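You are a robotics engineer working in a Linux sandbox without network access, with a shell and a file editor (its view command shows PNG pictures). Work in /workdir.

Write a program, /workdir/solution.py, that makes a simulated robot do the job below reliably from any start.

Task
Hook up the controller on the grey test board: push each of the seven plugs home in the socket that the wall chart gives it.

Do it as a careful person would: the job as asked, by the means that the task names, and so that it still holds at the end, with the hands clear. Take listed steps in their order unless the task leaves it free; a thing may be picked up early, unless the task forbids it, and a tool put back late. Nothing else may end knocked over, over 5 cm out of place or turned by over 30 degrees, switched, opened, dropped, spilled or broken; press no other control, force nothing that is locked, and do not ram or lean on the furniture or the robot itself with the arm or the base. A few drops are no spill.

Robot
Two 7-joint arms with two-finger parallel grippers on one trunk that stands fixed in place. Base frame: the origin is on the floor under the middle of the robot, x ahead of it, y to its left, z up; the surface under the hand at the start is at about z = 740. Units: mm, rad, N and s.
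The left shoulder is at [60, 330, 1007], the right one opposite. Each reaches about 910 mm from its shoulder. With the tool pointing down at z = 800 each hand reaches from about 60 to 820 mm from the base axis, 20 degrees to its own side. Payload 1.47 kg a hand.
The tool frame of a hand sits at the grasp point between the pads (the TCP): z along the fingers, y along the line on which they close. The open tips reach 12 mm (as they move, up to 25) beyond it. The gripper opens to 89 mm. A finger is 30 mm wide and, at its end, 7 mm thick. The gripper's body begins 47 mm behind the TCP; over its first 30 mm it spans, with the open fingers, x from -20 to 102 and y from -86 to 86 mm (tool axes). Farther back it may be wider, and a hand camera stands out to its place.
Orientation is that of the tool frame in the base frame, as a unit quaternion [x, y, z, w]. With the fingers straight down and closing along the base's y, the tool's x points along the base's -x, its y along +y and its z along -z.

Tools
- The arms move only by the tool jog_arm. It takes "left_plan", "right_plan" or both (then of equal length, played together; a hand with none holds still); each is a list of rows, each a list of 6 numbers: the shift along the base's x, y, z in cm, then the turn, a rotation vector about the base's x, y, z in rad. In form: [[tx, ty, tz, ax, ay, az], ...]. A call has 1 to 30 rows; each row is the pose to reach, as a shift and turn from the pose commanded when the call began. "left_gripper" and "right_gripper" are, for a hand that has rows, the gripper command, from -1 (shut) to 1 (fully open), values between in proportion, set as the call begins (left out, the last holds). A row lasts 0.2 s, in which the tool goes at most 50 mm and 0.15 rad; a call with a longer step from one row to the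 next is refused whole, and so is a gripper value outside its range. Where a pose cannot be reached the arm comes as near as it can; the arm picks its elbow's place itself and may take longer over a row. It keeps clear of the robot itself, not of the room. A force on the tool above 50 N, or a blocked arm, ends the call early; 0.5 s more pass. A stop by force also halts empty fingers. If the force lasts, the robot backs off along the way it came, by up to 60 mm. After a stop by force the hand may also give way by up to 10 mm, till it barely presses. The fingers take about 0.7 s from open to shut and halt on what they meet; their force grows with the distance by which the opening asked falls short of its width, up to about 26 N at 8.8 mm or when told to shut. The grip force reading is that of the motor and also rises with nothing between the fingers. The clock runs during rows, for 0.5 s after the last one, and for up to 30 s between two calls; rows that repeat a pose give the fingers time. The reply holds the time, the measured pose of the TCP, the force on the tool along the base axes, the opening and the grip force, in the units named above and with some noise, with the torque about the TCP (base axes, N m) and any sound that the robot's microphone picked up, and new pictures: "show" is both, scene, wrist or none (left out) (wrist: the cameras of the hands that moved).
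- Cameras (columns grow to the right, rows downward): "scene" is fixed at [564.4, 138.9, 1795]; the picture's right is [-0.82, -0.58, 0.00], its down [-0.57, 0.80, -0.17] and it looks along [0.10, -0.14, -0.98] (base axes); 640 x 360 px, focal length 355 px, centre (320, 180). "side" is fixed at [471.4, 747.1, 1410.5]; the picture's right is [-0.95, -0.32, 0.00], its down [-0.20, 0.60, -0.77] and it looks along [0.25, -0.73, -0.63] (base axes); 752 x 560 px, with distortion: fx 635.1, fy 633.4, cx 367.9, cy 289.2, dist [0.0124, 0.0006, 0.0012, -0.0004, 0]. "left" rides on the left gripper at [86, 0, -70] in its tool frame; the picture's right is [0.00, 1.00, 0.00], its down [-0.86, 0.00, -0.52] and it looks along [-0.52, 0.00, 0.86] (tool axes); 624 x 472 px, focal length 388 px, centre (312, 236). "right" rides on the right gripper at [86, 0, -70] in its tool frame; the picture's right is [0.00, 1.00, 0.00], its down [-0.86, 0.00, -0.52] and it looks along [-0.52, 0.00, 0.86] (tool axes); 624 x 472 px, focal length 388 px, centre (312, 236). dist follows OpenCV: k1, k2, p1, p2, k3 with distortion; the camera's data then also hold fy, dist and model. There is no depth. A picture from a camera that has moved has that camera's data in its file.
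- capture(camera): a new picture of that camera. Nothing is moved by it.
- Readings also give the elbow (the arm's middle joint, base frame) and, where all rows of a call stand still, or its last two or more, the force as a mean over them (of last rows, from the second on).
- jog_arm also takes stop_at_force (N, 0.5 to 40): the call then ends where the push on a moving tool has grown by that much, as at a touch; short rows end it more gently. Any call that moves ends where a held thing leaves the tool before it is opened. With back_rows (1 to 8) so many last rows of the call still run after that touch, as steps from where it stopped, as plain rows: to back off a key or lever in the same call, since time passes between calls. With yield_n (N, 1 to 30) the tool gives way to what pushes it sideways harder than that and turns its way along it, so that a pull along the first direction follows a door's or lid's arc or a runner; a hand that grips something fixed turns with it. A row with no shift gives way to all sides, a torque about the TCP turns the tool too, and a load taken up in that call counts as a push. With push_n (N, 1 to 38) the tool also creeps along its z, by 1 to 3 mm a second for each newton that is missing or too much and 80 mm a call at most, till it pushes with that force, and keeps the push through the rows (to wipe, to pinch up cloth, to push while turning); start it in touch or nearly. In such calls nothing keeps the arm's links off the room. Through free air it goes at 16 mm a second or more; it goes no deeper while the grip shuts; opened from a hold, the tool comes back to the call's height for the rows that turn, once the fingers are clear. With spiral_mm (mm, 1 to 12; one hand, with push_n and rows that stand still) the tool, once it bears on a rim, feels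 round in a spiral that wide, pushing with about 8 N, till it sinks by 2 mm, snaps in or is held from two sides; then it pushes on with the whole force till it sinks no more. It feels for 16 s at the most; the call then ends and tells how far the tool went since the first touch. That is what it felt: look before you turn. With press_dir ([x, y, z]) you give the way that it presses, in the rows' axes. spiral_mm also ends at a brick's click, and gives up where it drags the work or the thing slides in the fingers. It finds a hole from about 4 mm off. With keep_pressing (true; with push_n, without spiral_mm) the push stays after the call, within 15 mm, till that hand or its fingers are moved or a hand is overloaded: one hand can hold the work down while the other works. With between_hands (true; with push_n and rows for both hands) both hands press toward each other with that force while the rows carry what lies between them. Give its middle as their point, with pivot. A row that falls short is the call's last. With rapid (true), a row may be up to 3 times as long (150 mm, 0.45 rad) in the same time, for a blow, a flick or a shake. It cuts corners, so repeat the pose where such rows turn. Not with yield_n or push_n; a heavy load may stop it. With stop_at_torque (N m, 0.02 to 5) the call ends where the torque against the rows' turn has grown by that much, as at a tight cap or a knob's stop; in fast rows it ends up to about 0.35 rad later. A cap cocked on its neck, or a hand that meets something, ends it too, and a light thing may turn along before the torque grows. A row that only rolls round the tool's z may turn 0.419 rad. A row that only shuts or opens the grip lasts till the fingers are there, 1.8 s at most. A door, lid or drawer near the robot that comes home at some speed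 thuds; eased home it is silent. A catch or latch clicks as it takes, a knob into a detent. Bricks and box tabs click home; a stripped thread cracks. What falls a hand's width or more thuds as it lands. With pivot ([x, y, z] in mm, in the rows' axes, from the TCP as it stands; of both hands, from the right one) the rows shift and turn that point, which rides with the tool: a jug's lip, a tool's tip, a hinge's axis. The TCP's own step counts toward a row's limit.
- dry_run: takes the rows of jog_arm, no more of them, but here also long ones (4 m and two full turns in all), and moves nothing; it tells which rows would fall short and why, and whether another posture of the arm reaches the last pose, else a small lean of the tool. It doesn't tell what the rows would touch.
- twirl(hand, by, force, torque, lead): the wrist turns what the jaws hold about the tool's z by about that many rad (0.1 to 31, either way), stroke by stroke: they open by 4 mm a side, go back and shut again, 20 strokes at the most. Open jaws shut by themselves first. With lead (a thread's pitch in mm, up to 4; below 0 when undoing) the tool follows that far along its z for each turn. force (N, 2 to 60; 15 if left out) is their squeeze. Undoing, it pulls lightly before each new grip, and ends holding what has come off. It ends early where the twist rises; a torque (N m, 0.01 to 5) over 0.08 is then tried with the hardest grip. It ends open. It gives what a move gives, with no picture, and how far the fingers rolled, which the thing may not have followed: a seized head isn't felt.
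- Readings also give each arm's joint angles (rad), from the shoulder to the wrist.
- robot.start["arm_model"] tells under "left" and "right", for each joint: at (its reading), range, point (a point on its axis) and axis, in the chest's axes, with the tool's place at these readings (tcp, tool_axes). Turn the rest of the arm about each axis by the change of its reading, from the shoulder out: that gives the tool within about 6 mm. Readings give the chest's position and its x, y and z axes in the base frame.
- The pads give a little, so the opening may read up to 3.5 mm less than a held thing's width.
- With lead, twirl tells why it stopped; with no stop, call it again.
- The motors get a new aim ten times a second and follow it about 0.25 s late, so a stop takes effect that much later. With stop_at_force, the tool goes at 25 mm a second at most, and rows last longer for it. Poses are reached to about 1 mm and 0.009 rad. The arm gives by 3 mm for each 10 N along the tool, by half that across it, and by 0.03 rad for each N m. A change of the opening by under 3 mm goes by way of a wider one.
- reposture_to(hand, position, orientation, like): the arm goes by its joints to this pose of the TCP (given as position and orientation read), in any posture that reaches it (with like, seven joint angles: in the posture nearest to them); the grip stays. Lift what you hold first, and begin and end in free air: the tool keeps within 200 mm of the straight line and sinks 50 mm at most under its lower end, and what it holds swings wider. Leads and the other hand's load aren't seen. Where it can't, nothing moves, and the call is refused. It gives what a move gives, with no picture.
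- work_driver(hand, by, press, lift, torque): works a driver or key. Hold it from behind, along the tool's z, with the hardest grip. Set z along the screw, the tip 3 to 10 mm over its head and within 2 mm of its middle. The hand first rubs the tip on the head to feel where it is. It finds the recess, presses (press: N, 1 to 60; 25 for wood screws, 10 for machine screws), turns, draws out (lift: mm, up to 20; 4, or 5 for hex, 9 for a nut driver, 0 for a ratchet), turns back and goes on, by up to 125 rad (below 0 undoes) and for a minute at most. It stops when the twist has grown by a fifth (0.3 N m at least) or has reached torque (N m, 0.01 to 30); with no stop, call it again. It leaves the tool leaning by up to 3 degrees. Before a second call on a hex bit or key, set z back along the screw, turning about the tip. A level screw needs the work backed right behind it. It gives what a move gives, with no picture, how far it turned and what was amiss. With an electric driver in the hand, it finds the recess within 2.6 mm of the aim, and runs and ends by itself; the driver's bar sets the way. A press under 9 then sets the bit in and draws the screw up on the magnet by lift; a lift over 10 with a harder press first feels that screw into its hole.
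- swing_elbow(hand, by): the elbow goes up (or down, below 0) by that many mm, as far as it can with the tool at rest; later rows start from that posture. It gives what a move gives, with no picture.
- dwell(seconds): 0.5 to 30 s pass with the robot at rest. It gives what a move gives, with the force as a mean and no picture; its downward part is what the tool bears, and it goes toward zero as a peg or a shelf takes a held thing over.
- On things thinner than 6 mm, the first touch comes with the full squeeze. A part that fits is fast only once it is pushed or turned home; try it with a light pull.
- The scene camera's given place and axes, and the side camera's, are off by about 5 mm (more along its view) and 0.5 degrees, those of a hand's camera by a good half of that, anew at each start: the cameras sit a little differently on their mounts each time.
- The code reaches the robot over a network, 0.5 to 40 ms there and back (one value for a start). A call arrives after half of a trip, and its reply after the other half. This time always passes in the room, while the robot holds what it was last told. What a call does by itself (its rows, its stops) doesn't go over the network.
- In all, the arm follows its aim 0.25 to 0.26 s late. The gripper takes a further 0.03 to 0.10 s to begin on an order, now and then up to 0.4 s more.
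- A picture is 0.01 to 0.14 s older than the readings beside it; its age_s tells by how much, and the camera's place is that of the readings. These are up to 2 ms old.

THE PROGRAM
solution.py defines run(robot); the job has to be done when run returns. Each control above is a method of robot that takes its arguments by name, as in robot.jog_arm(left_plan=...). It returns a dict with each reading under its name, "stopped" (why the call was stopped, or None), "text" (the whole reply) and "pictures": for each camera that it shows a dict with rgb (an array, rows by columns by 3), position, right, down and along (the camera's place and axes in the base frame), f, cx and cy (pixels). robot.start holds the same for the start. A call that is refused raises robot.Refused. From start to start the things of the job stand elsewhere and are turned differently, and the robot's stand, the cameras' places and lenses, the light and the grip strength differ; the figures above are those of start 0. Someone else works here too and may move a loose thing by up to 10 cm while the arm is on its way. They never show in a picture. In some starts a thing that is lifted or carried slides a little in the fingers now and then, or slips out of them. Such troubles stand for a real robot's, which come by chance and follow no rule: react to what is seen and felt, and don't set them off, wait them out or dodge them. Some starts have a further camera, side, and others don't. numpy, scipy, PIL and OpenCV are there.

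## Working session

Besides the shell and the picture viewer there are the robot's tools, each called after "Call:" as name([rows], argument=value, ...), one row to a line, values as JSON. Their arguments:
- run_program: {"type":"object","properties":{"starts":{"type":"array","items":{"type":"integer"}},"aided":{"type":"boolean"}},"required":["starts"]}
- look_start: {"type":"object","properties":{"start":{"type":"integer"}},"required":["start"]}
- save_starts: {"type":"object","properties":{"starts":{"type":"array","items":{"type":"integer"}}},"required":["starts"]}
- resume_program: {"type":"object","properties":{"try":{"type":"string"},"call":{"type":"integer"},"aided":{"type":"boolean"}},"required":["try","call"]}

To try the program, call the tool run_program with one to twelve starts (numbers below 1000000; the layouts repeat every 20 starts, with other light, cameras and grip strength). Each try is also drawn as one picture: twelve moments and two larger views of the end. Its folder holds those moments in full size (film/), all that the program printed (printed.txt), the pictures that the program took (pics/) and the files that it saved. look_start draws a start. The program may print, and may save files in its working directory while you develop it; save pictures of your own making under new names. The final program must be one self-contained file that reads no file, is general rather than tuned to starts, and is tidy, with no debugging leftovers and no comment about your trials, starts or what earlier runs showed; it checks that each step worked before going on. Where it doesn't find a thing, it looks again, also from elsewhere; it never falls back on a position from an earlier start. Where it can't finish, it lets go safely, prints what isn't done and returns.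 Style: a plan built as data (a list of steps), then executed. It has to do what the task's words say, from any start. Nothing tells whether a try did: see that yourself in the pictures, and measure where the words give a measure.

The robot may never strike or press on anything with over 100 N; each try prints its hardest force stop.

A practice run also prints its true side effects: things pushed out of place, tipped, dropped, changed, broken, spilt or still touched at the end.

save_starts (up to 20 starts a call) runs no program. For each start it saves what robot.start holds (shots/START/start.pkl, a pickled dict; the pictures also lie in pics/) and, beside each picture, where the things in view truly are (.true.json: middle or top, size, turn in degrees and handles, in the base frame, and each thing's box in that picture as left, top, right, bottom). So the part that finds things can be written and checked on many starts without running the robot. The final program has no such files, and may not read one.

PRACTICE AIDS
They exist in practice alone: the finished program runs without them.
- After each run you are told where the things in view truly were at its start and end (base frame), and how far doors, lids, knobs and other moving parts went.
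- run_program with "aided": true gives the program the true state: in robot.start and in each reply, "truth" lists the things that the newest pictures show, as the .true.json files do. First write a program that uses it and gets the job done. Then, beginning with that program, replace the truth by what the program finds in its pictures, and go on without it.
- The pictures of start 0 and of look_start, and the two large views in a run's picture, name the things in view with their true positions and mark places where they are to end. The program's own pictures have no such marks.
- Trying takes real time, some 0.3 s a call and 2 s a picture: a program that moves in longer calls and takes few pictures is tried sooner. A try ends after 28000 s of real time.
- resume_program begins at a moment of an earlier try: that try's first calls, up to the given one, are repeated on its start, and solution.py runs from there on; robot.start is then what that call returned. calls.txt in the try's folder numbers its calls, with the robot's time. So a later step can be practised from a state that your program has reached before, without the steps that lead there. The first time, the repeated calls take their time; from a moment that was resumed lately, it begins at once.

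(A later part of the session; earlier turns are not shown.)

View /tmp/m.png

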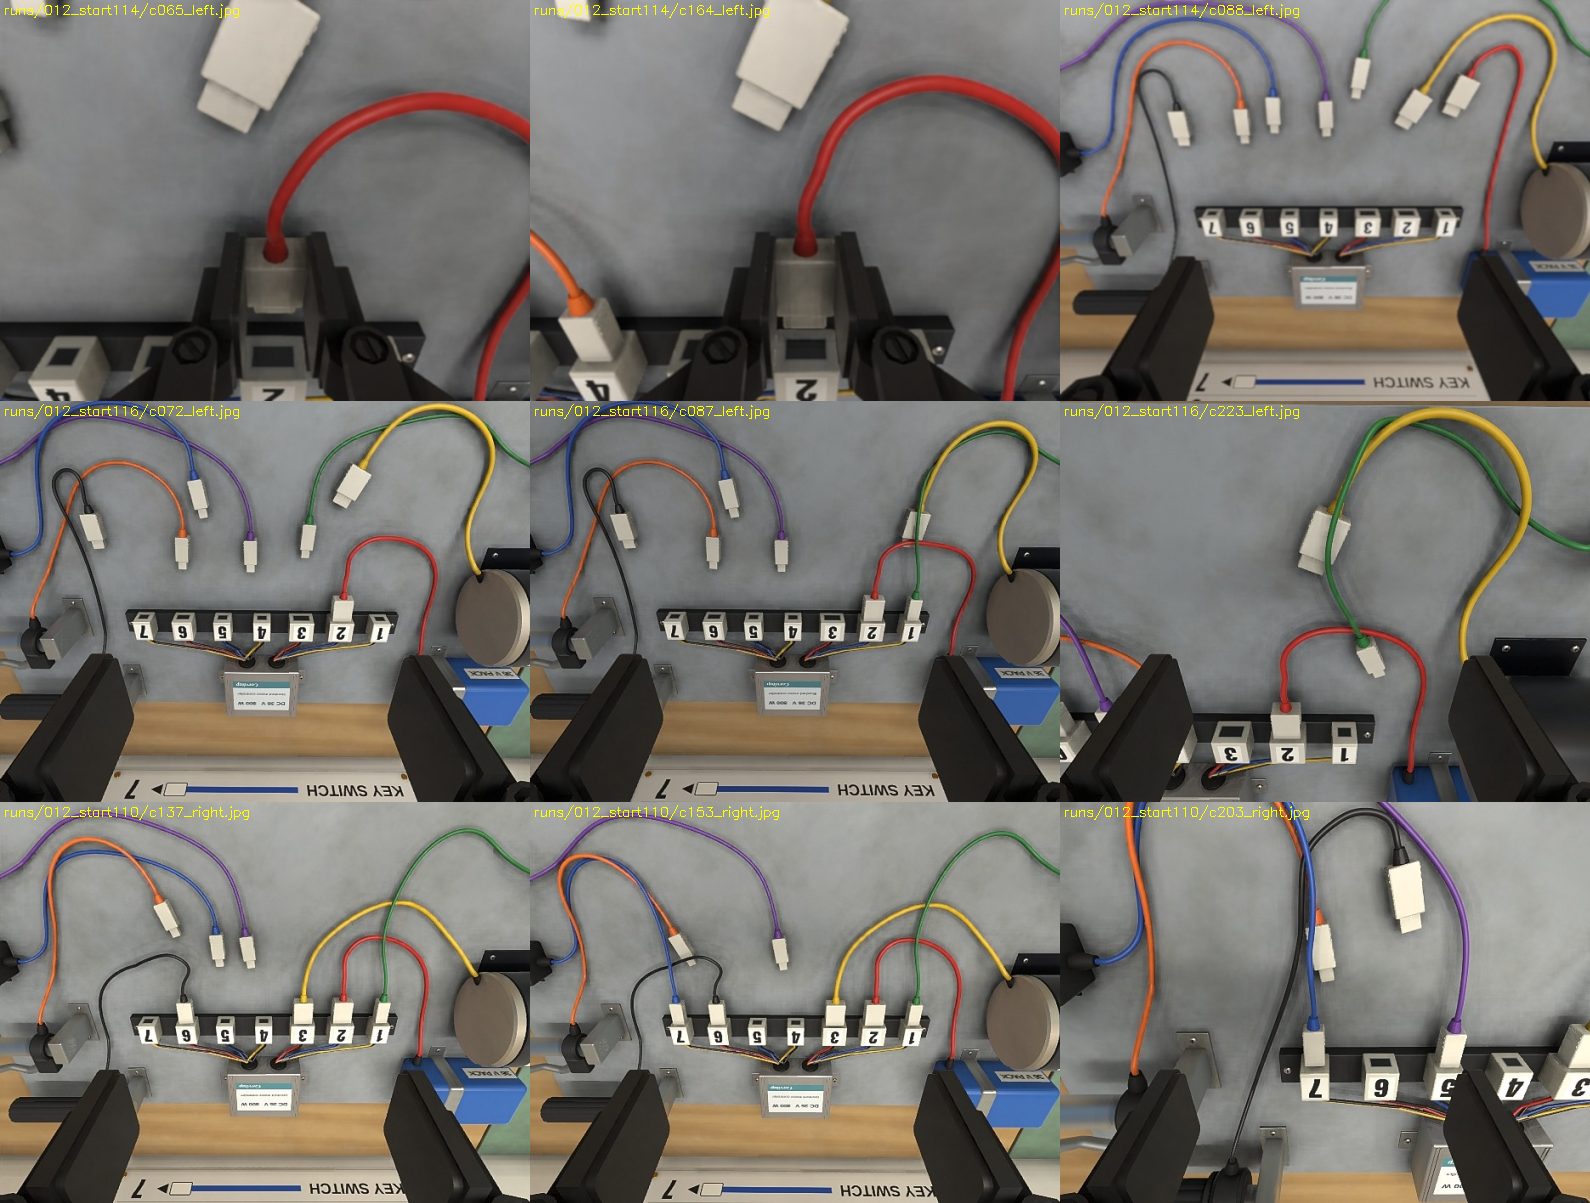

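```bash
cd /workdir && ls && wc -l src/*.py && cat src/a_head.py src/b_view.py
```

```text
dev
pics
runs
shots
solution.py
src
src_bak_010
start0
   84 src/a_head.py
  195 src/b_view.py
  214 src/c_plug.py
  119 src/d_hand.py
  119 src/e_plan.py
  414 src/f_job.py
 1145 total
"""Hook up the controller on the test board: seven plugs into the sockets that the wall chart names.

The hand cameras are calibrated on the row of sockets, the chart is read from the wall, and a plan
(a list of steps) is built from what lies on the board.  Every step looks before it moves and checks
its result; when one fails, the board is looked at again and the rest of the plan is built anew.
Units are mm, rad, N and s.  The rail frame has its origin in the mouth of the middle socket, x into
the sockets, y along the row towards socket 1, z up.  A plug's frame has its origin in the middle of
the plug and x towards its nose.
"""
from collections import Counter, namedtuple
from itertools import combinations, permutations, product

import cv2
import numpy as np
from scipy.ndimage import map_coordinates
from scipy.optimize import least_squares
from scipy.spatial.transform import Rotation as Rot

# ---------------------------------------------------------------- the parts

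Lead = namedtuple("Lead", "hue width height thickness length anchor heading spring")
LEADS = {  # hue (degrees); plug body; cable; where and which way (degrees) it enters its device; its spring
    "green": Lead(128, 14, 12, 4.4, 270, (-165, 266), 45, 1),
    "red": Lead(4, 22, 14, 5.5, 274, (56, 200), 0, 16),
    "yellow": Lead(51, 22, 14, 5.5, 264, (-65, 227), 35, 3),
    "orange": Lead(28, 14, 12, 4.4, 298, (-13, -248), -15, 1),
    "purple": Lead(-82, 14, 12, 4.4, 324, (-158, -277), -65, 1),
    "black": Lead(None, 17, 12, 4.4, 296, (86, -204), -10, 3),
    "blue": Lead(-142, 14, 12, 4.4, 305, (-75, -268), -55, 1),
}
PLUG_BOOT, PLUG_REAR, PLUG_SHOULDER, PLUG_TIP = -28.0, -19.0, 9.0, 19.0
FINGER_ROOM = 12.0  # that an open finger needs beside a plug
SOCKET_SIZES = [(14, 12), (22, 14), (22, 14), (14, 12), (14, 12), (17, 12), (14, 12)]
SOCKET_PITCH = 46.0
MOUTH_HEIGHT = 20.0  # over the board
BENCH_HEIGHT = 740.0  # nominal; the board's height is felt
FREE_AREA = ((-228, -12), (-262, 228))  # of the board, in the rail frame
WALL = 275.0  # behind the sockets
MOTOR_AXIS, MOTOR_RADIUS, MOTOR_FACE = (-30.0, 34.0), 50.0, 232.0

# ---------------------------------------------------------------- geometry


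def turn(yaw):
    return Rot.from_rotvec([0.0, 0.0, yaw])


def wrap(angle):
    return (angle + np.pi) % (2 * np.pi) - np.pi


class Frame:
    """A position and an orientation in the base frame."""

    def __init__(self, pos, rot):
        self.pos = np.array(pos, float)
        self.rot = rot if isinstance(rot, Rot) else turn(rot)
        self.axes = self.rot.as_matrix()
        self.yaw = float(np.arctan2(self.axes[1, 0], self.axes[0, 0]))

    def world(self, points):
        return np.asarray(points, float) @ self.axes.T + self.pos

    def local(self, points):
        return (np.asarray(points, float) - self.pos) @ self.axes

    def times(self, other):
        return Frame(self.world(other.pos), self.rot * other.rot)

    def inverse(self):
        return Frame(self.local([0, 0, 0]), self.rot.inv())

    def shifted(self, offset):
        return Frame(self.pos + offset, self.rot)


def grid(*axes):
    return np.stack(np.meshgrid(*axes, indexing="ij"), -1).reshape(-1, len(axes))


def socket_y(number):
    return (4 - number) * SOCKET_PITCH


# ---------------------------------------------------------------- pictures


class View:
    """A picture with its camera; `mount` corrects the camera's given place and axes."""

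    def __init__(self, picture, mount=None):
        self.rgb = np.asarray(picture["rgb"], np.float32)
        self.relief = cv2.GaussianBlur(self.rgb.mean(axis=2), (0, 0), 0.7)
        axes = np.array([picture["right"], picture["down"], picture["along"]], float).T
        self.given = Frame(picture["position"], Rot.from_matrix(axes))
        self.focal = np.array([picture["f"], picture.get("fy", picture["f"])], float)
        self.centre = np.array([picture["cx"], picture["cy"]], float) - 0.5
        self.dist = np.array(picture.get("dist", np.zeros(5)), float)
        self.clear = np.ones(self.relief.shape, np.uint8)
        self.camera = self.given
        if mount is not None:
            self.remount(mount)

    def remount(self, mount):
        self.camera = self.given.times(Frame(mount[:3], Rot.from_rotvec(mount[3:6])))

    def project(self, points):
        local = self.camera.local(points)
        depth = np.maximum(local[..., 2], 1.0)
        x, y = local[..., 0] / depth, local[..., 1] / depth
        if self.dist.any():
            k1, k2, p1, p2, k3 = self.dist
            r2 = np.minimum(x * x + y * y, 4.0)
            gain = 1 + r2 * (k1 + r2 * (k2 + r2 * k3))
            x, y = (x * gain + 2 * p1 * x * y + p2 * (r2 + 2 * x * x),
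                    y * gain + 2 * p2 * x * y + p1 * (r2 + 2 * y * y))
        return np.stack([x, y], -1) * self.focal + self.centre

    def hide_fingers(self, tool, gap):
        tip = finger_tip(gap) + 3
        for side in (-1, 1):
            inner = gap / 2 - 3
            blade = grid([-17, 17], side * np.array([inner, inner + 15]), [tip])
            root = grid([-17, 20], side * np.array([inner, inner + 34]), [tip - 45])
            link = grid([-17, 20], side * np.array([inner, 90]), [-60])
            for part in (np.vstack([blade, root]), np.vstack([root, link])):
                hull = cv2.convexHull(np.int32(self.project(tool.world(part))))
                cv2.fillConvexPoly(self.clear, hull, 0)

    def resample(self, image, points):
        """The image at a 2D array of points, and where it shows them."""
        u, v = np.moveaxis(self.project(points).astype(np.float32), -1, 0)
        return (cv2.remap(image, u, v, cv2.INTER_LINEAR, borderMode=cv2.BORDER_REPLICATE),
                cv2.remap(self.clear, u, v, cv2.INTER_NEAREST) > 0)


def finger_tip(gap):
    """How far the finger tips reach beyond the TCP."""
    return float(np.interp(gap, [0, 20, 38, 60, 89], [25.2, 25.2, 24.5, 21.0, 12.0]))


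def lookup(image, uv, order=1):
    return map_coordinates(image, [uv[..., 1], uv[..., 0]], order=order, mode="constant")


def edge(start, end, bright_side, count, trim=1.5):
    """Rows of (point, direction, way to the bright side) along a straight edge."""
    start, end = np.array(start, float), np.array(end, float)
    along = (end - start) / np.linalg.norm(end - start)
    points = np.linspace(start + trim * along, end - trim * along, count)
    return np.hstack([points, np.tile(along, (count, 1)), np.tile(bright_side, (count, 1))])


Match = namedtuple("Match", "points pixels normals visible")


def match_edges(view, edges, frame, reach):
    """Looks across each model edge, up to `reach` pixels, for the step from dark to bright."""
    points = frame.world(edges[:, :3])
    uv = view.project(points)
    along = view.project(points + 0.5 * edges[:, 3:6] @ frame.axes.T) - uv
    along /= np.linalg.norm(along, axis=1, keepdims=True) + 1e-9
    normals = np.stack([-along[:, 1], along[:, 0]], 1)
    inward = view.project(points + 0.5 * edges[:, 6:9] @ frame.axes.T) - uv
    normals *= np.where((inward * normals).sum(1) < 0, -1, 1)[:, None]
    steps = np.arange(-reach - 1, reach + 1.01, 0.5)
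    line = uv[:, None] + steps[None, :, None] * normals[:, None]
    profile = np.mean([lookup(view.relief, line + k * along[:, None]) for k in (-1, 0, 1)], axis=0)
    slope, steps = profile[:, 2:] - profile[:, :-2], steps[1:-1]
    best = (slope * np.exp(-0.5 * (steps / reach) ** 2))[:, 1:-1].argmax(1) + 1
    row = np.arange(len(best))
    before, peak, after = (slope[row, best + k] for k in (-1, 0, 1))
    offset = steps[best] + 0.25 * (before - after) / np.minimum(before - 2 * peak + after, -1e-6)
    visible = (lookup(view.clear, line[:, 0], 0) > 0) & (lookup(view.clear, line[:, -1], 0) > 0)
    good = visible & (peak >= before) & (peak >= after) & (peak > 0.04 * profile[row, best + 1] + 1.5)
    return Match(edges[good, :3], (uv + offset[:, None] * normals)[good], normals[good], int(visible.sum()))


def misfit(view, match, frame):
    return ((view.project(frame.world(match.points)) - match.pixels) * match.normals).sum(1)


def share_fitting(view, match, frame, pixels=1.0):
    return float((np.abs(misfit(view, match, frame)) < pixels).sum() / max(match.visible, 12))


def fit_edges(views, edges_of, frame_of, guess, sigma, reaches):
    """Fits the parameters of `frame_of` to the views.  Returns them and the share of edges that fit."""
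    guess, sigma = np.array(guess, float), np.array(sigma, float)
    scaled = np.zeros(len(guess))
    for reach in reaches:
        frame = frame_of(guess + sigma * scaled)
        matches = [match_edges(view, edges_of(view, frame), frame, reach) for view in views]

        def residuals(values):
            trial = frame_of(guess + sigma * values)
            errors = np.concatenate([misfit(v, m, trial) for v, m in zip(views, matches)])
            soft = reach / 4
            return np.concatenate([np.sign(errors) * soft * np.sqrt(np.log1p((errors / soft) ** 2)), values])

        scaled = least_squares(residuals, scaled, max_nfev=8).x
    values = guess + sigma * scaled
    frame = frame_of(values)
    return values, min(share_fitting(v, m, frame, reaches[-1] / 2) for v, m in zip(views, matches))


# ---------------------------------------------------------------- the row of sockets


def socket_edges(number):
    width, height = SOCKET_SIZES[number - 1]
    y, low, high, depth = socket_y(number), -10.0, 11.2, 25.7
    side, mouth_y, mouth_z = width / 2 + 2.87, width / 2 - 1.76, height / 2 - 1.83
    parts = [edge((0, y - side, low), (0, y + side, low), (0, 0, 1), 7),
             edge((depth, y - side, high), (depth, y + side, high), (-1, 0, 0), 7)]
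    for s in (-1, 1):
        parts += [edge((0, y - mouth_y, s * mouth_z), (0, y + mouth_y, s * mouth_z), (0, 0, s), 5),
                  edge((0, y + s * mouth_y, -mouth_z), (0, y + s * mouth_y, mouth_z), (0, s, 0), 3),
                  edge((0, y + s * side, low), (0, y + s * side, high), (0, -s, 0), 7),
                  edge((0, y + s * side, high), (depth, y + s * side, high), (0, -s, 0), 7)]
    return np.vstack(parts)


RAIL_EDGES = np.vstack([socket_edges(number) for number in range(1, 8)])


def guess_rails(view, count=3, step=2.0):
    """Places where seven bright socket tops alternate with dark gaps, the likeliest first."""
    xs, ys = np.arange(400, 900, step), np.arange(-480, 480, step)
    level = BENCH_HEIGHT + 4 + MOUTH_HEIGHT
    image, seen = view.resample(np.log(view.relief + 12), grid(xs, ys, [level + 11]).reshape(len(xs), -1, 3))
    image = cv2.GaussianBlur(image, (0, 0), 1.0)

    def moved(yaw, y):
        dx, dy, _ = turn(yaw).apply([8, y, 0]) / step
        return cv2.warpAffine(image, np.float32([[1, 0, dy], [0, 1, dx]]), image.shape[::-1],
                              flags=cv2.INTER_LINEAR | cv2.WARP_INVERSE_MAP, borderMode=cv2.BORDER_REPLICATE)

    yaws, scores = np.radians(np.arange(-30, 30.1, 1.5)), []
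    for yaw in yaws:
        gaps = [moved(yaw, socket_y(n + 0.5)) for n in range(8)]
        contrast = np.array([(moved(yaw, socket_y(n) - 7) + moved(yaw, socket_y(n) + 7)) / 2
                             - np.maximum(gaps[n - 1], gaps[n]) for n in range(1, 8)])
        scores.append(np.clip(contrast, -0.3, 0.8).mean(0) + 0.2 * contrast.mean(0))
    best, which = np.where(seen, np.max(scores, axis=0), -9), np.argmax(scores, axis=0)
    guesses = []
    for _ in range(count):
        i, j = np.unravel_index(best.argmax(), best.shape)
        guesses.append(Frame([xs[i], ys[j], level], yaws[which[i, j]]))
        best[max(i - 4, 0):i + 5, max(j - 10, 0):j + 11] = -9
    return guesses


def find_rail(view):
    """The rail in a hand's picture of the whole row, or None."""
    fits = []
    for guess in guess_rails(view):
        for back in (-6, 0, 6):
            fits.append(fit_edges([view], lambda *_: RAIL_EDGES, lambda p: Frame(p[:3], p[3]),
                                  [*guess.world([back, 0, 0]), guess.yaw], [8, 8, 3, 0.05], (7, 5, 3, 2)))
    values, share = max(fits, key=lambda fit: fit[1])
    rail = Frame(values[:3], values[3])
    shares = [share_fitting(view, match_edges(view, socket_edges(n), rail, 2), rail) for n in range(1, 8)]
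    return rail if share > 0.5 and min(shares) > 0.25 else None


def calibrate(views, rail, mouth_height=None):
    """The rail and the camera's mounting error that explain all views, and the share that fits."""
    def frame_of(values):
        for view in views:
            view.remount(values[4:])
        return Frame(values[:3], values[3])

    height, doubt = (rail.pos[2], 4) if mouth_height is None else (mouth_height, 0.02)
    values, share = fit_edges(views, lambda *_: RAIL_EDGES, frame_of, [*rail.pos[:2], height, rail.yaw] + [0] * 6,
                              [5, 5, doubt, 0.03] + [3] * 3 + [0.005] * 3, (12, 9, 6, 4, 3, 2.5))
    return Frame(values[:3], values[3]), values[4:], share
```

```bash
cd /workdir && cat src/c_plug.py src/d_hand.py
```

```text
# ---------------------------------------------------------------- plugs and leads on the board

BOOT_POINTS = grid([-21, -23, -25, -27, -29, -32, -35, -38], [-1.5, 0, 1.5], [1])  # in the plug's frame


def colour_parts(log_rgb):
    """Brightness, hue (degrees), saturation and warmth of log colours taken against a grey."""
    red, green, blue = np.moveaxis(log_rgb, -1, 0)
    x, y = red - (green + blue) / 2, 0.866 * (green - blue)
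    return (red + green + blue) / 3, np.degrees(np.arctan2(y, x)), np.hypot(x, y), red - blue


def colour_masks(log_rgb):
    """For each lead, how much each pixel looks like it, from 0 to 1."""
    brightness, hue, saturation, _ = colour_parts(log_rgb)
    masks = {}
    for name, lead in LEADS.items():
        if lead.hue is None:
            masks[name] = np.clip((-0.35 - brightness) / 0.35, 0, 1) * (saturation < 0.25)
        else:
            near = 11 if 0 <= lead.hue < 60 else 25
            masks[name] = np.clip((saturation - 0.15) / 0.15, 0, 1) * (np.abs((hue - lead.hue + 180) % 360 - 180) < near)
    return masks


def plug_boxes(name):
    lead = LEADS[name]
    w, h, r = lead.width / 2 - 0.2, lead.height / 2 - 0.2, lead.thickness / 2 + 2
    return [np.array([(PLUG_REAR + 0.2, -w, -h), (PLUG_SHOULDER - 0.2, w, h)]),
            np.array([(PLUG_SHOULDER - 0.2, 2.45 - w, 2.45 - h), (PLUG_TIP - 0.2, w - 2.45, h - 2.45)]),
            np.array([(PLUG_REAR - 14, -r, -r), (PLUG_REAR + 0.2, r, r)])]


def plug_outline(name, view, plug):
    """The edges of body and nose that stand against the background in this view."""
    boxes, eye, parts = plug_boxes(name), plug.local(view.camera.pos), []
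    for box, others in ((boxes[0], boxes[1:]), (boxes[1], boxes[::2])):
        for axis, ends in product(range(3), product((0, 1), repeat=2)):
            across = [a for a in range(3) if a != axis]
            facing = [(eye[a] > box[1, a]) if e else (eye[a] < box[0, a]) for a, e in zip(across, ends)]
            if facing[0] == facing[1]:
                continue
            start, end, inward = box[0].copy(), box[1].copy(), np.zeros(3)
            for a, e in zip(across, ends):
                start[a] = end[a] = box[e, a]
                inward[a] = 1 - 2 * e
            rows = edge(start, end, inward, max(2, int((end - start)[axis] / 1.5)), 1.0)
            rays = rows[:, :3] - 0.7 * inward - eye
            rays[np.abs(rays) < 1e-6] = 1e-6
            for other in others:
                cuts = np.sort([(corner - eye) / rays for corner in other], axis=0)
                rows, rays = (a[cuts[0].max(1) > cuts[1].min(1)] for a in (rows, rays))
            parts.append(rows)
    return np.vstack(parts)


class TopView:
    """A hand's picture redrawn as a map of the board, with what is plug and what is lead."""

    def __init__(self, view, rail, xs, ys):
        self.camera, self.rail = view.camera, rail
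        self.corner, self.step, self.level = np.array([xs[0], ys[0]]), xs[1] - xs[0], 8 - MOUTH_HEIGHT
        self.cells = grid(xs, ys, [self.level]).reshape(len(xs), len(ys), 3)
        rgb, seen = view.resample(cv2.GaussianBlur(view.rgb, (0, 0), 0.7), rail.world(self.cells))
        self.clear = seen.astype(np.uint8)
        (x0, x1), (y0, y1) = FREE_AREA
        free = seen & np.outer((xs > x0) & (xs < x1), (ys > y0) & (ys < y1))
        colours = self.against_board(np.log(rgb + 10), free if free.sum() > 500 else np.ones_like(free))
        brightness, _, saturation, warmth = colour_parts(colours)
        self.likeness = {name: (mask * seen).astype(np.float32) for name, mask in colour_masks(colours).items()}
        self.likeness["black"][xs > FREE_AREA[0][1]] = 0
        self.masks = {name: (likeness > 0.9).astype(np.float32) for name, likeness in self.likeness.items()}
        self.leads = sum(self.masks.values()) > 0
        pale = np.clip((0.3 - saturation) / 0.1, 0, 1) * np.clip((brightness + 0.9) / 0.3, 0, 1)
        white = (np.clip(brightness, -0.05, 0.5) + 3.0 * np.clip(warmth, -0.03, 0.12)) * pale
        self.white = np.clip(white / 0.45, 0, 1) * seen
        self.relief = cv2.GaussianBlur(40 + 150 * white, (0, 0), 0.7)

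    def against_board(self, log_rgb, free):
        board = overall = np.median(log_rgb[free], axis=0)
        size, small = free.shape[::-1], tuple(max(2, int(n * self.step / 4)) for n in free.shape[::-1])

        def spread(image):
            coarse = cv2.GaussianBlur(cv2.resize(image, small, interpolation=cv2.INTER_AREA), (0, 0), 3.5)
            return cv2.resize(coarse, size)

        for _ in range(2):
            brightness, _, saturation, warmth = colour_parts(log_rgb - board)
            bare = (free & (saturation < 0.07) & (warmth < 0.05) & (np.abs(brightness + 0.1) < 0.35)).astype(np.float32)
            board = (spread(log_rgb * bare[..., None]) + 0.01 * overall) / (spread(bare)[..., None] + 0.01)
        return log_rgb - board

    def project(self, points):
        eye, points = self.rail.local(self.camera.pos), self.rail.local(points)
        scale = (self.level - eye[2]) / (points[..., 2:] - eye[2])
        return ((eye[:2] + scale * (points[..., :2] - eye[:2]) - self.corner) / self.step)[..., ::-1]

    def at(self, image, points):
        return lookup(image, self.project(points), 0)

    def shows_socket(self, number):
        return self.at(self.clear, self.rail.world(grid([-40, -10], socket_y(number) + np.array([-9, 9]), [6]))).all()

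    def find_plug(self, name, known):
        """The loose plug whose lead has this colour, as a Frame; or None.  `known` holds the
        places of the plugs that have been found already."""
        lead, stride = LEADS[name], max(1, round(2 / self.step))
        half = lead.width / 2
        lying = lead.height / 2 - MOUTH_HEIGHT
        spots = cv2.GaussianBlur(self.white, (0, 0), 3 / self.step) > 0.3
        spots &= cv2.dilate(self.masks[name], np.ones((int(56 / self.step),) * 2)) > 0
        x, y = self.cells[..., 0], self.cells[..., 1]
        spots &= (x < -12) & (x > FREE_AREA[0][0] - 25) & ((y < MOTOR_FACE - 8) | (x < MOTOR_AXIS[0] - MOTOR_RADIUS))
        spots = self.cells[::stride, ::stride][spots[::stride, ::stride]]
        eye = self.rail.local(self.camera.pos)
        spots = self.rail.world(eye + (spots - eye) * (lying - eye[2]) / (self.level - eye[2]))
        for other in known.values():
            spots = spots[np.linalg.norm(spots - other.pos, axis=1) > 12]
        if not len(spots):
            return None
        top = lead.height / 2
        body = np.vstack([grid(np.linspace(-17, 7, 6), [2 - half, 0, half - 2], [top]),
                          grid([13, 17], [5 - half, half - 5], [top - 3])])
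        ring = np.vstack([grid(np.linspace(-16, 16, 5), [-half - 6, half + 6], [0]),
                          grid([-25, 24], [-4, 0, 4], [0])])
        best = (0.0, None)
        for yaw in np.radians(np.arange(-180, 180, 7.5)):
            def mean(image, points):
                return self.at(image, spots[:, None] + turn(yaw).apply(points)).mean(1)

            coloured = np.minimum(3.5 * mean(self.likeness[name], BOOT_POINTS), 1)
            score = (mean(self.white, body) - 0.7 * mean(self.white, ring)) * (0.15 + coloured)
            if score.max() > best[0]:
                best = (score.max(), [*spots[score.argmax()], yaw])
        if best[0] < 0.25:
            return None
        values, share = fit_edges([self], lambda view, frame: plug_outline(name, view, frame),
                                  lambda p: Frame(p[:3], p[3]), best[1], [3, 3, 0.01, 0.15],
                                  [r / self.step for r in (4, 2.5, 1.8)])
        plug = Frame(values[:3], wrap(values[3]))
        return plug if share > 0.3 and self.boot_colour(plug, set(LEADS) - set(known)) == name else None

    def boot_colour(self, plug, names):
        shares = {name: self.at(self.likeness[name], plug.world(BOOT_POINTS)).mean() for name in names}
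        name = max(shares, key=shares.get)
        return name if shares[name] > 0.17 else None

    def find_seated(self, name, number):
        """The plug that sits in this socket, home or not, as a Frame; or None."""
        lead, xs = LEADS[name], np.arange(-42, -20, 0.25)
        lane = grid(xs, socket_y(number) + np.linspace(2 - lead.width / 2, lead.width / 2 - 2, 9), [lead.height / 2])
        profile = lookup(self.relief, self.project(self.rail.world(lane))).reshape(len(xs), -1).mean(1)
        rise = profile[8:] - profile[:-8]
        rear = xs[4:-4][rise.argmax()]
        plug = self.rail.times(Frame([rear - PLUG_REAR, socket_y(number), 0], 0.0))
        body = self.at(self.white, plug.world(grid([-15, -9, -3, 3], [-4, 0, 4], [lead.height / 2]))).mean()
        return plug if body > 0.55 and rise.max() > 8 and rear > PLUG_REAR - PLUG_TIP else None

    def leads_at(self, name, plug, start, end):
        """For this stretch of a plug: how much of the room for the fingers beside it is taken by any
        lead and by the other plugs' leads, and how much of its top is covered by those."""
        half, height = LEADS[name].width / 2, LEADS[name].height
        strangers = sum(mask for other, mask in self.masks.items() if other != name) > 0
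        xs, low, high = np.arange(start, end + 1, 2), 3 - height / 2, 3 + height / 2
        sides = np.outer([-1, 1], np.linspace(half + 1.5, half + FINGER_ROOM + 1, 8)).ravel()
        return (self.at(self.leads, plug.world(grid(xs, sides, [low]))).mean(),
                self.at(strangers, plug.world(grid(xs, sides, [low, high]))).mean(),
                self.at(strangers, plug.world(grid(xs, np.linspace(-half, half, 7), [high]))).mean())

    def lead_points(self, name):
        """Where this lead lies on the free part of the board, as (x, y) in the rail frame."""
        stride = max(1, round(3 / self.step))
        points = self.cells[::stride, ::stride][self.masks[name][::stride, ::stride] > 0]
        eye = self.rail.local(self.camera.pos)
        points = (eye + (points - eye) * (3 - MOUTH_HEIGHT - eye[2]) / (self.level - eye[2]))[:, :2]
        low, high = np.transpose(FREE_AREA)
        return points[np.all((points > low) & (points < high), axis=1)]


def held_outline(name):
    """The edges of a held plug that show from behind: nose and shoulders, and the flanks at the pads."""
    (_, _, _), (shoulder, w, h) = plug_boxes(name)[0]
    (_, _, _), (tip, nose_w, nose_h) = plug_boxes(name)[1]
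    parts = [edge((tip, -nose_w, nose_h), (tip, nose_w, nose_h), (-1, 0, 0), 8, 1.0)]
    for s in (-1, 1):
        parts += [edge((shoulder + 4, s * nose_w, nose_h), (tip, s * nose_w, nose_h), (0, -s, 0), 5, 0.8),
                  edge((shoulder, s * (nose_w + 0.6), h), (shoulder, s * w, h), (-1, 0, 0), 2, 0.6)]
    return np.vstack(parts)


# ---------------------------------------------------------------- the wall chart


def read_chart(view, rail):
    """Socket number for each lead, from the order of the coloured bars on the chart; or None."""
    ys, zs = np.arange(-260.0, 260.0), np.arange(-10.0, 430.0)
    rgb, seen = view.resample(view.rgb, rail.world(grid([WALL], ys, zs)).reshape(len(ys), len(zs), 3))
    if seen.sum() < 1000:
        return None
    colours = np.log(cv2.GaussianBlur(rgb, (0, 0), 0.8) + 10)
    masks = colour_masks(colours - np.median(colours[seen], axis=0))
    bars = np.array([cv2.blur((mask * seen).astype(np.float32), (5, 70)) for mask in masks.values()])
    column = bars[:, bars.max(2).min(0).argmax()]
    if column.max(1).min() < 0.75:
        return None
    heights = np.array([np.median(zs[bar > 0.9 * bar.max()]) for bar in column])
    spacing = np.diff(np.sort(heights))
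    if spacing.min() < 10 or np.ptp(spacing) > 0.35 * spacing.mean():
        return None
    sockets = {list(masks)[index]: row + 1 for row, index in enumerate(np.argsort(-heights))}
    fitting = all(SOCKET_SIZES[n - 1] == (LEADS[name].width, LEADS[name].height) for name, n in sockets.items())
    return sockets if fitting else None


# ---------------------------------------------------------------- the hands

FINGERS_DOWN = Rot.from_quat([0, 1, 0, 0])
FULL_GAP = 88.8
PAD_GIVE = 0.7  # of the finger tips in a light touch
ARM_SPAN, WRIST_BACK, WRIST_UP = 649.0, 76.0, 247.0
POSTURE = {"left": [0.6, 0.4, -0.2, 1.45, 0.1, 1.3, -2.75], "right": [0.7, 0.5, -0.2, 1.3, 0.1, 1.3, -2.6]}


class StepFailed(Exception):
    """A step did not have the result that it should have."""


def tool_pose(pos, yaw=0.0, pitch=0.0):
    """Fingers down and camera behind them; pitch raises the fingers to the front."""
    return Frame(pos, turn(yaw) * Rot.from_rotvec([0, -pitch, 0]) * FINGERS_DOWN)


class Hand:
    """One arm: absolute moves over jog_arm, and its calibrated camera."""

    def __init__(self, robot, name):
        self.robot, self.name, self.side = robot, name, 1 if name == "left" else -1
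        self.reply = robot.start
        self.aim = self.tool
        self.shoulder = np.add(robot.start["chest position"], robot.start["arm_model"][name]["point"][0])
        self.mount, self.rail, self.jammed = np.zeros(6), None, False

    @property
    def tool(self):
        return Frame(self.reply[self.name + "_position"], Rot.from_quat(self.reply[self.name + "_orientation"]))

    @property
    def gap(self):
        return self.reply[self.name + "_finger_gap"]

    def spare_reach(self, pos):
        """How much farther the arm could stretch with the fingers down at this place."""
        dx, dy, dz = np.moveaxis(np.subtract(pos, self.shoulder), -1, 0)
        return ARM_SPAN - np.hypot(np.hypot(dx, dy) - WRIST_BACK, dz + WRIST_UP)

    def within_reach(self, pos, spare=12.0):
        """The place, moved sideways and then back as far as the arm needs."""
        pos = np.array(pos, float)
        for axis in (1, 0):
            while self.spare_reach(pos) < spare and abs(pos[axis] - self.shoulder[axis]) > 5:
                pos[axis] += 5 * np.sign(self.shoulder[axis] - pos[axis])
        return pos

    def yaw_for(self, plug):
        """The yaw at which the wrist can take this plug, and whether that is the wrong way round."""
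        bearing = np.arctan2(*(plug.pos - self.shoulder)[1::-1])
        outward = (self.side * (plug.yaw - bearing) + 0.6) % (2 * np.pi) - 0.6
        backwards = outward > np.pi - 0.6
        return bearing + self.side * max(outward - np.pi * backwards, -0.35), backwards

    def path(self, goals, step):
        poses, last = [], self.aim
        for goal in goals:
            shift, spin = goal.pos - last.pos, (goal.rot * last.rot.inv()).as_rotvec()
            count = int(max(1, np.ceil(np.linalg.norm(shift) / step), np.ceil(np.linalg.norm(spin) / 0.12)))
            poses += [Frame(last.pos + shift * k, Rot.from_rotvec(spin * k) * last.rot)
                      for k in np.arange(1, count + 1) / count]
            last = goal
        return poses

    def jog(self, poses, **options):
        """One call of jog_arm.  Returns False if it ended at the touch that was asked for."""
        start, way = self.aim, poses[-1].pos - self.aim.pos
        rows = [[float(v) for v in (*(pose.pos - start.pos) / 10, *(pose.rot * start.rot.inv()).as_rotvec())]
                for pose in poses]
        self.reply = self.robot.jog_arm(**{self.name + "_plan": rows}, **options)
        stopped = self.reply["stopped"] or ("out of reach" if "out of reach" in self.reply["text"] else None)
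        if not stopped:
            self.aim = poses[-1]
        elif "as much as was asked" in stopped:
            self.aim = start.shifted(way * ((self.tool.pos - start.pos) @ way) / (way @ way))
        else:
            self.aim = self.tool
            raise StepFailed(f"the {self.name} hand did not get there ({stopped})")
        return not stopped

    def gripper(self, gap):
        return {} if gap is None else {self.name + "_gripper": float(np.clip(2 * gap / FULL_GAP - 1, -1, 1))}

    def move(self, *goals, step=35.0, gap=None):
        """Goes through the poses in free air, and learns the arm's own error from where it ends."""
        poses = self.path(goals, step) + [goals[-1]]
        for first in range(0, len(poses), 30):
            self.jog(poses[first:first + 30], **self.gripper(gap))
        tool, aim = self.tool, self.aim
        self.aim = Frame(aim.pos + 0.4 * (tool.pos - aim.pos),
                         Rot.from_rotvec(0.6 * (tool.rot * aim.rot.inv()).as_rotvec()) * aim.rot)

    def touches(self, goal, step, force):
        """Goes slowly towards the pose; True if it met a push of so many newtons on the way."""
        poses = self.path([goal], step)
        return not all(self.jog(poses[first:first + 30], stop_at_force=force) for first in range(0, len(poses), 30))

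    def set_gap(self, gap):
        self.jog([self.aim] * 3, **self.gripper(gap))

    def travel(self, goal):
        """A long way through free air, ending in the arm's usual posture with the fingers open."""
        try:
            self.reply = self.robot.reposture_to(hand=self.name, position=[float(v) for v in goal.pos],
                                                 orientation=[float(v) for v in goal.rot.as_quat()],
                                                 like=POSTURE[self.name])
            self.aim = goal if np.linalg.norm(self.tool.pos - goal.pos) < 4 else self.tool
        except self.robot.Refused:
            pass
        self.move(goal, gap=FULL_GAP)

    def look(self):
        view = View(self.robot.capture(camera=self.name)["pictures"][self.name], self.mount)
        view.hide_fingers(self.tool, self.gap)
        return view
```

```bash
cd /workdir && cat src/e_plan.py dev/tail2.py
```

```text
# ---------------------------------------------------------------- planning

Step = namedtuple("Step", "action subject target", defaults=(None, None))
SPOTS = grid(np.arange(-175, -45, 12.5), np.arange(-200, 170, 12.5), [0.0])  # (x, y, yaw) to lay a plug down at
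COVER_COST = 5.0  # of a lead lying across a plug, in steps
DRAG_COST = 4.0  # of a lead sweeping along the board over a plug


def lead_courses(name, poses, count=36):
    """For each (x, y, yaw) of the plug: the curve of least bending that its lead takes to the device."""
    lead, poses = LEADS[name], np.atleast_2d(poses)
    yaw = poses[:, 2:]
    start = poses[:, :2] + PLUG_BOOT * np.hstack([np.cos(yaw), np.sin(yaw)])
    share = (np.arange(count) + 0.5) / count
    arc = (yaw + np.sign(lead.anchor[1]) * np.pi) * (1 - share) + np.radians(lead.heading) * share
    waves, bends = np.stack([np.sin(np.pi * share), np.sin(2 * np.pi * share)], 1), np.zeros((len(poses), 2))
    for _ in range(20):
        heading = arc + bends @ waves.T
        links = np.stack([np.cos(heading), np.sin(heading)], -1) * lead.length / count
        miss = lead.anchor - start - links.sum(1)
        slopes = waves.T @ (links[..., ::-1] * [-1, 1])
        normal = slopes @ slopes.transpose(0, 2, 1) + 100 * np.eye(2)
        bends += np.clip(np.linalg.solve(normal, slopes @ miss[..., None])[..., 0], -0.3, 0.3)
    return start[:, None] + np.cumsum(links, axis=1) - links


def plug_points(name, pose):
    half = LEADS[name].width / 2
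    return Frame([*pose[:2], 0], pose[2]).world(grid(np.linspace(PLUG_REAR, PLUG_TIP, 6), [-half, half], [0]))[:, :2]


def clearance(name, poses, points):
    """How far the points (..., n, 2) stay from the plug at the poses (..., 3); below 0 they lie on it."""
    poses = np.asarray(poses, float)[..., None, :]
    dx, dy = np.moveaxis(points - poses[..., :2], -1, 0)
    cos, sin = np.cos(poses[..., 2]), np.sin(poses[..., 2])
    along, across = dx * cos + dy * sin, np.abs(dy * cos - dx * sin)
    beyond = np.maximum(along - PLUG_TIP + FINGER_ROOM, PLUG_BOOT + FINGER_ROOM - along)
    return np.maximum(beyond, across - LEADS[name].width / 2).min(-1, initial=999.0)


def cover_cost(distance, doubt=16.0):
    return COVER_COST * np.clip((FINGER_ROOM + doubt - distance) / (8 + doubt), 0, 1) ** 2


class Planner:
    """Orders the plugs so that no lead drags a loose plug along or comes to lie on it; where no
    order does that, a plug is first laid aside."""

    def __init__(self, sockets, can_carry):
        self.sockets, self.can_carry = sockets, can_carry
        self.mouths = {name: np.array([-PLUG_SHOULDER, socket_y(number), 0]) for name, number in sockets.items()}
        self.seated = {name: lead_courses(name, self.mouths[name])[0] for name in LEADS}
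        self.courses = {name: lead_courses(name, SPOTS) for name in LEADS}

    def harm(self, name, pose, other, other_poses):
        """What it costs to plug in one plug from `pose` while the other lies at each of these poses."""
        courses = lead_courses(name, np.linspace(pose, self.mouths[name], 10))
        low_half = courses[1:, courses.shape[1] // 2:].reshape(-1, 2)
        dragged = np.clip(1 - clearance(other, other_poses, low_half) / 12, 0, 1)
        return np.maximum(cover_cost(clearance(other, other_poses, courses[-1])), DRAG_COST * dragged)

    def spot_costs(self, name, loose, leads):
        """What it costs, in steps, to lay this plug at each of the spots as the board is now."""
        lead, pose = LEADS[name], loose[name]
        spans = np.linalg.norm(SPOTS[:, :2] - lead.anchor, axis=1)
        costs = 1 + 0.004 * np.linalg.norm(SPOTS[:, :2] - pose[:2], axis=1)
        costs += 0.003 * lead.spring * np.abs(spans - np.linalg.norm(pose[:2] - lead.anchor))
        for other in set(leads) - {name}:
            costs += 0.3 * cover_cost(clearance(name, SPOTS, leads[other]), 2)
        for other in set(loose) - {name}:
            costs += 2 * cover_cost(clearance(name, SPOTS, plug_points(other, loose[other])) - 6, 8)
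            costs += cover_cost(clearance(other, loose[other], self.courses[name]))
        possible = (spans < lead.length - 45) & (spans > 100)
        return np.where(possible & self.can_carry(pose, SPOTS) & self.can_carry(self.mouths[name], SPOTS), costs, 99)

    def next_step(self, loose, leads, moved, failed):
        names = sorted(loose, key=lambda name: (failed[name], self.sockets[name]))
        spots = {name: self.spot_costs(name, loose, leads) + 3 * moved[name] for name in names}
        lying = {(a, b): float(self.harm(a, loose[a], b, loose[b])) for a, b in permutations(names, 2)}
        laid = {(a, b): self.harm(a, loose[a], b, SPOTS) for a, b in permutations(names, 2)}
        stranded = {name: not self.can_carry(loose[name], self.mouths[name]) for name in names}
        best = {frozenset(): (0.0, [])}
        for size in range(1, len(names) + 1):
            for group in map(frozenset, combinations(names, size)):
                options = []
                for name in group:
                    earlier = group - {name}
                    cost, order = best[earlier]
                    stay = sum(lying[a, name] for a in earlier) + 50 * stranded[name]
                    aside = spots[name] + sum(laid[a, name] for a in earlier)
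                    spot = SPOTS[aside.argmin()] if aside.min() < stay else None
                    cost += min(stay, aside.min()) - size * (0.001 * names.index(name) + 0.1 * failed[name])
                    options.append((cost, order + [(name, spot)]))
                best[group] = min(options, key=lambda option: option[0])
        order = best[frozenset(names)][1]
        first = order[0][0]
        in_the_way = [(name, spot) for name, spot in order
                      if spot is not None and (name == first or lying[first, name] > 0.3)]
        if in_the_way:
            name, spot = min(in_the_way, key=lambda item: spots[item[0]].min())
            return Step("set_aside", name, spot)
        return Step("plug_in", first, self.sockets[first])

    def plan(self, loose, leads, moved, failed):
        """All steps that remain, each chosen for the board as the steps before it will leave it."""
        loose, leads, moved, steps = dict(loose), dict(leads), Counter(moved), []
        while loose:
            steps.append(self.next_step(loose, leads, moved, failed))
            action, name, target = steps[-1]
            if action == "plug_in":
                del loose[name]
                leads[name] = self.seated[name]
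            else:
                loose[name], leads[name] = target, lead_courses(name, target)[0]
                moved[name] += 1
        return steps




import pickle, traceback, time as _time
np.set_printoptions(precision=2,suppress=True,linewidth=200)
class Spy:
    def __init__(s,r):
        s.r=r; s.start=r.start; s.Refused=r.Refused; s.n=0; s.truth={}; s.log=[]; s.last=r.start; s.tag=''; s.pics={}
    def __getattr__(s,k):
        def f(**kw):
            r=getattr(s.r,k)(**kw); s.n+=1
            if k in('jog_arm','reposture_to'): s.last=r
            for t in r.get('truth',[]) or []: s.truth[t['name']]=t
            s.log.append((s.n,s.tag,k,kw,{a:b for a,b in r.items() if a not in('pictures',)}))
            if k=='capture': cv2.imwrite(f'c{s.n:03d}_{kw["camera"]}.jpg',r['pictures'][kw['camera']]['rgb'][...,::-1],[cv2.IMWRITE_JPEG_QUALITY,92]); s.pics[s.n]={a:b for a,b in r['pictures'][kw['camera']].items() if a!='rgb'}
            if r.get('stopped') and 'as much as' not in r['stopped']: print('      STOP',s.n,r['stopped'])
            if r.get('heard') and r['heard']!='snap': print('      heard',s.n,r['heard'])
            return r
        return f
def _wrap(cls,name,after):
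    orig=getattr(cls,name)
    def f(self,*a,**k):
        r=orig(self,*a,**k); after(self,r,*a); return r
    setattr(cls,name,f)
def _fmt(st): return f'{st.action}:{getattr(st.subject,"name",st.subject)}'+('' if st.target is None else f':{np.round(st.target).astype(int).tolist()}')
_do=Job.attempt
def do(self,st):
    if st.action!='search': self.robot.tag=_fmt(st)
    if st.subject!=OVERVIEW: print(self.robot.n,f"t={self.robot.last['time_s']}",_fmt(st))
    return _do(self,st)
Job.attempt=do
def _sv(j,r):
    print('    survey',j.robot.n,'home',sorted(n[:3] for n in j.home()),'unl',{n:float(j.flat(p)[0].round(1)) for n,p in j.seated.items() if n not in j.latched},' '.join(f'{n[:3]}({f[0]:.0f},{f[1]:.0f},{np.degrees(f[2]):.0f})' for n,f in ((n,j.flat(p)) for n,p in sorted(j.loose.items()))))
_wrap(Job,'survey',_sv)
_wrap(Job,'make_plan',lambda j,r:print('    PLAN',' '.join(_fmt(s) for s in r)))
_wrap(Job,'calibrate',lambda j,r,h:print('    ',h.name,h.rail.pos,np.degrees(h.rail.yaw).round(2),h.mount[:3]))
_wrap(Job,'choose_grip',lambda j,r,top,n:print('    grip',j.robot.n,r,j.flat(j.loose[n])*[1,1,57.3]))
def _gr(j,r,h,n,*a):
    print('    held',j.robot.n,h.name,'gap',h.gap,'in_hand',r.in_hand.pos,'tipz',round(h.tool.pos[2]-25.2-744,1))
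    if DEV_PICS: h.look()
DEV_PICS=False
_wrap(Job,'grasp',_gr)
_wrap(Job,'sight',lambda j,r,*a:print('    sight',j.robot.n,r))
def _ph(j,r,h,*a):
    L=j.robot.log[-5:-2] if r else j.robot.log[-3:]; p0=np.array(L[0][4][h.name+'_position'])
    print('    push',j.robot.n,r,' | '.join(f"{np.array(x[h.name+'_position'])-p0} {x.get('heard') or ''} {'' if x['stopped'] else 'nostop'}" for n,t,k,kw,x in L[1:]))
_wrap(Job,'push_home',_ph)
_fs=TopView.find_seated
def fs(self,n,k):
    r=_fs(self,n,k)
    if self.step==0.5: print('    seat',n,None if r is None else self.rail.local(r.pos)[0].round(1))
    return r
TopView.find_seated=fs
_run=run
def run(robot):
    robot=Spy(robot); t=_time.process_time()
    try: _run(robot)
    except Exception: traceback.print_exc(); print(traceback.format_exc())
    print('cpu',round(_time.process_time()-t))
    pickle.dump(robot.log,open('log.pkl','wb')); pickle.dump(robot.pics,open('pics.pkl','wb'))
```

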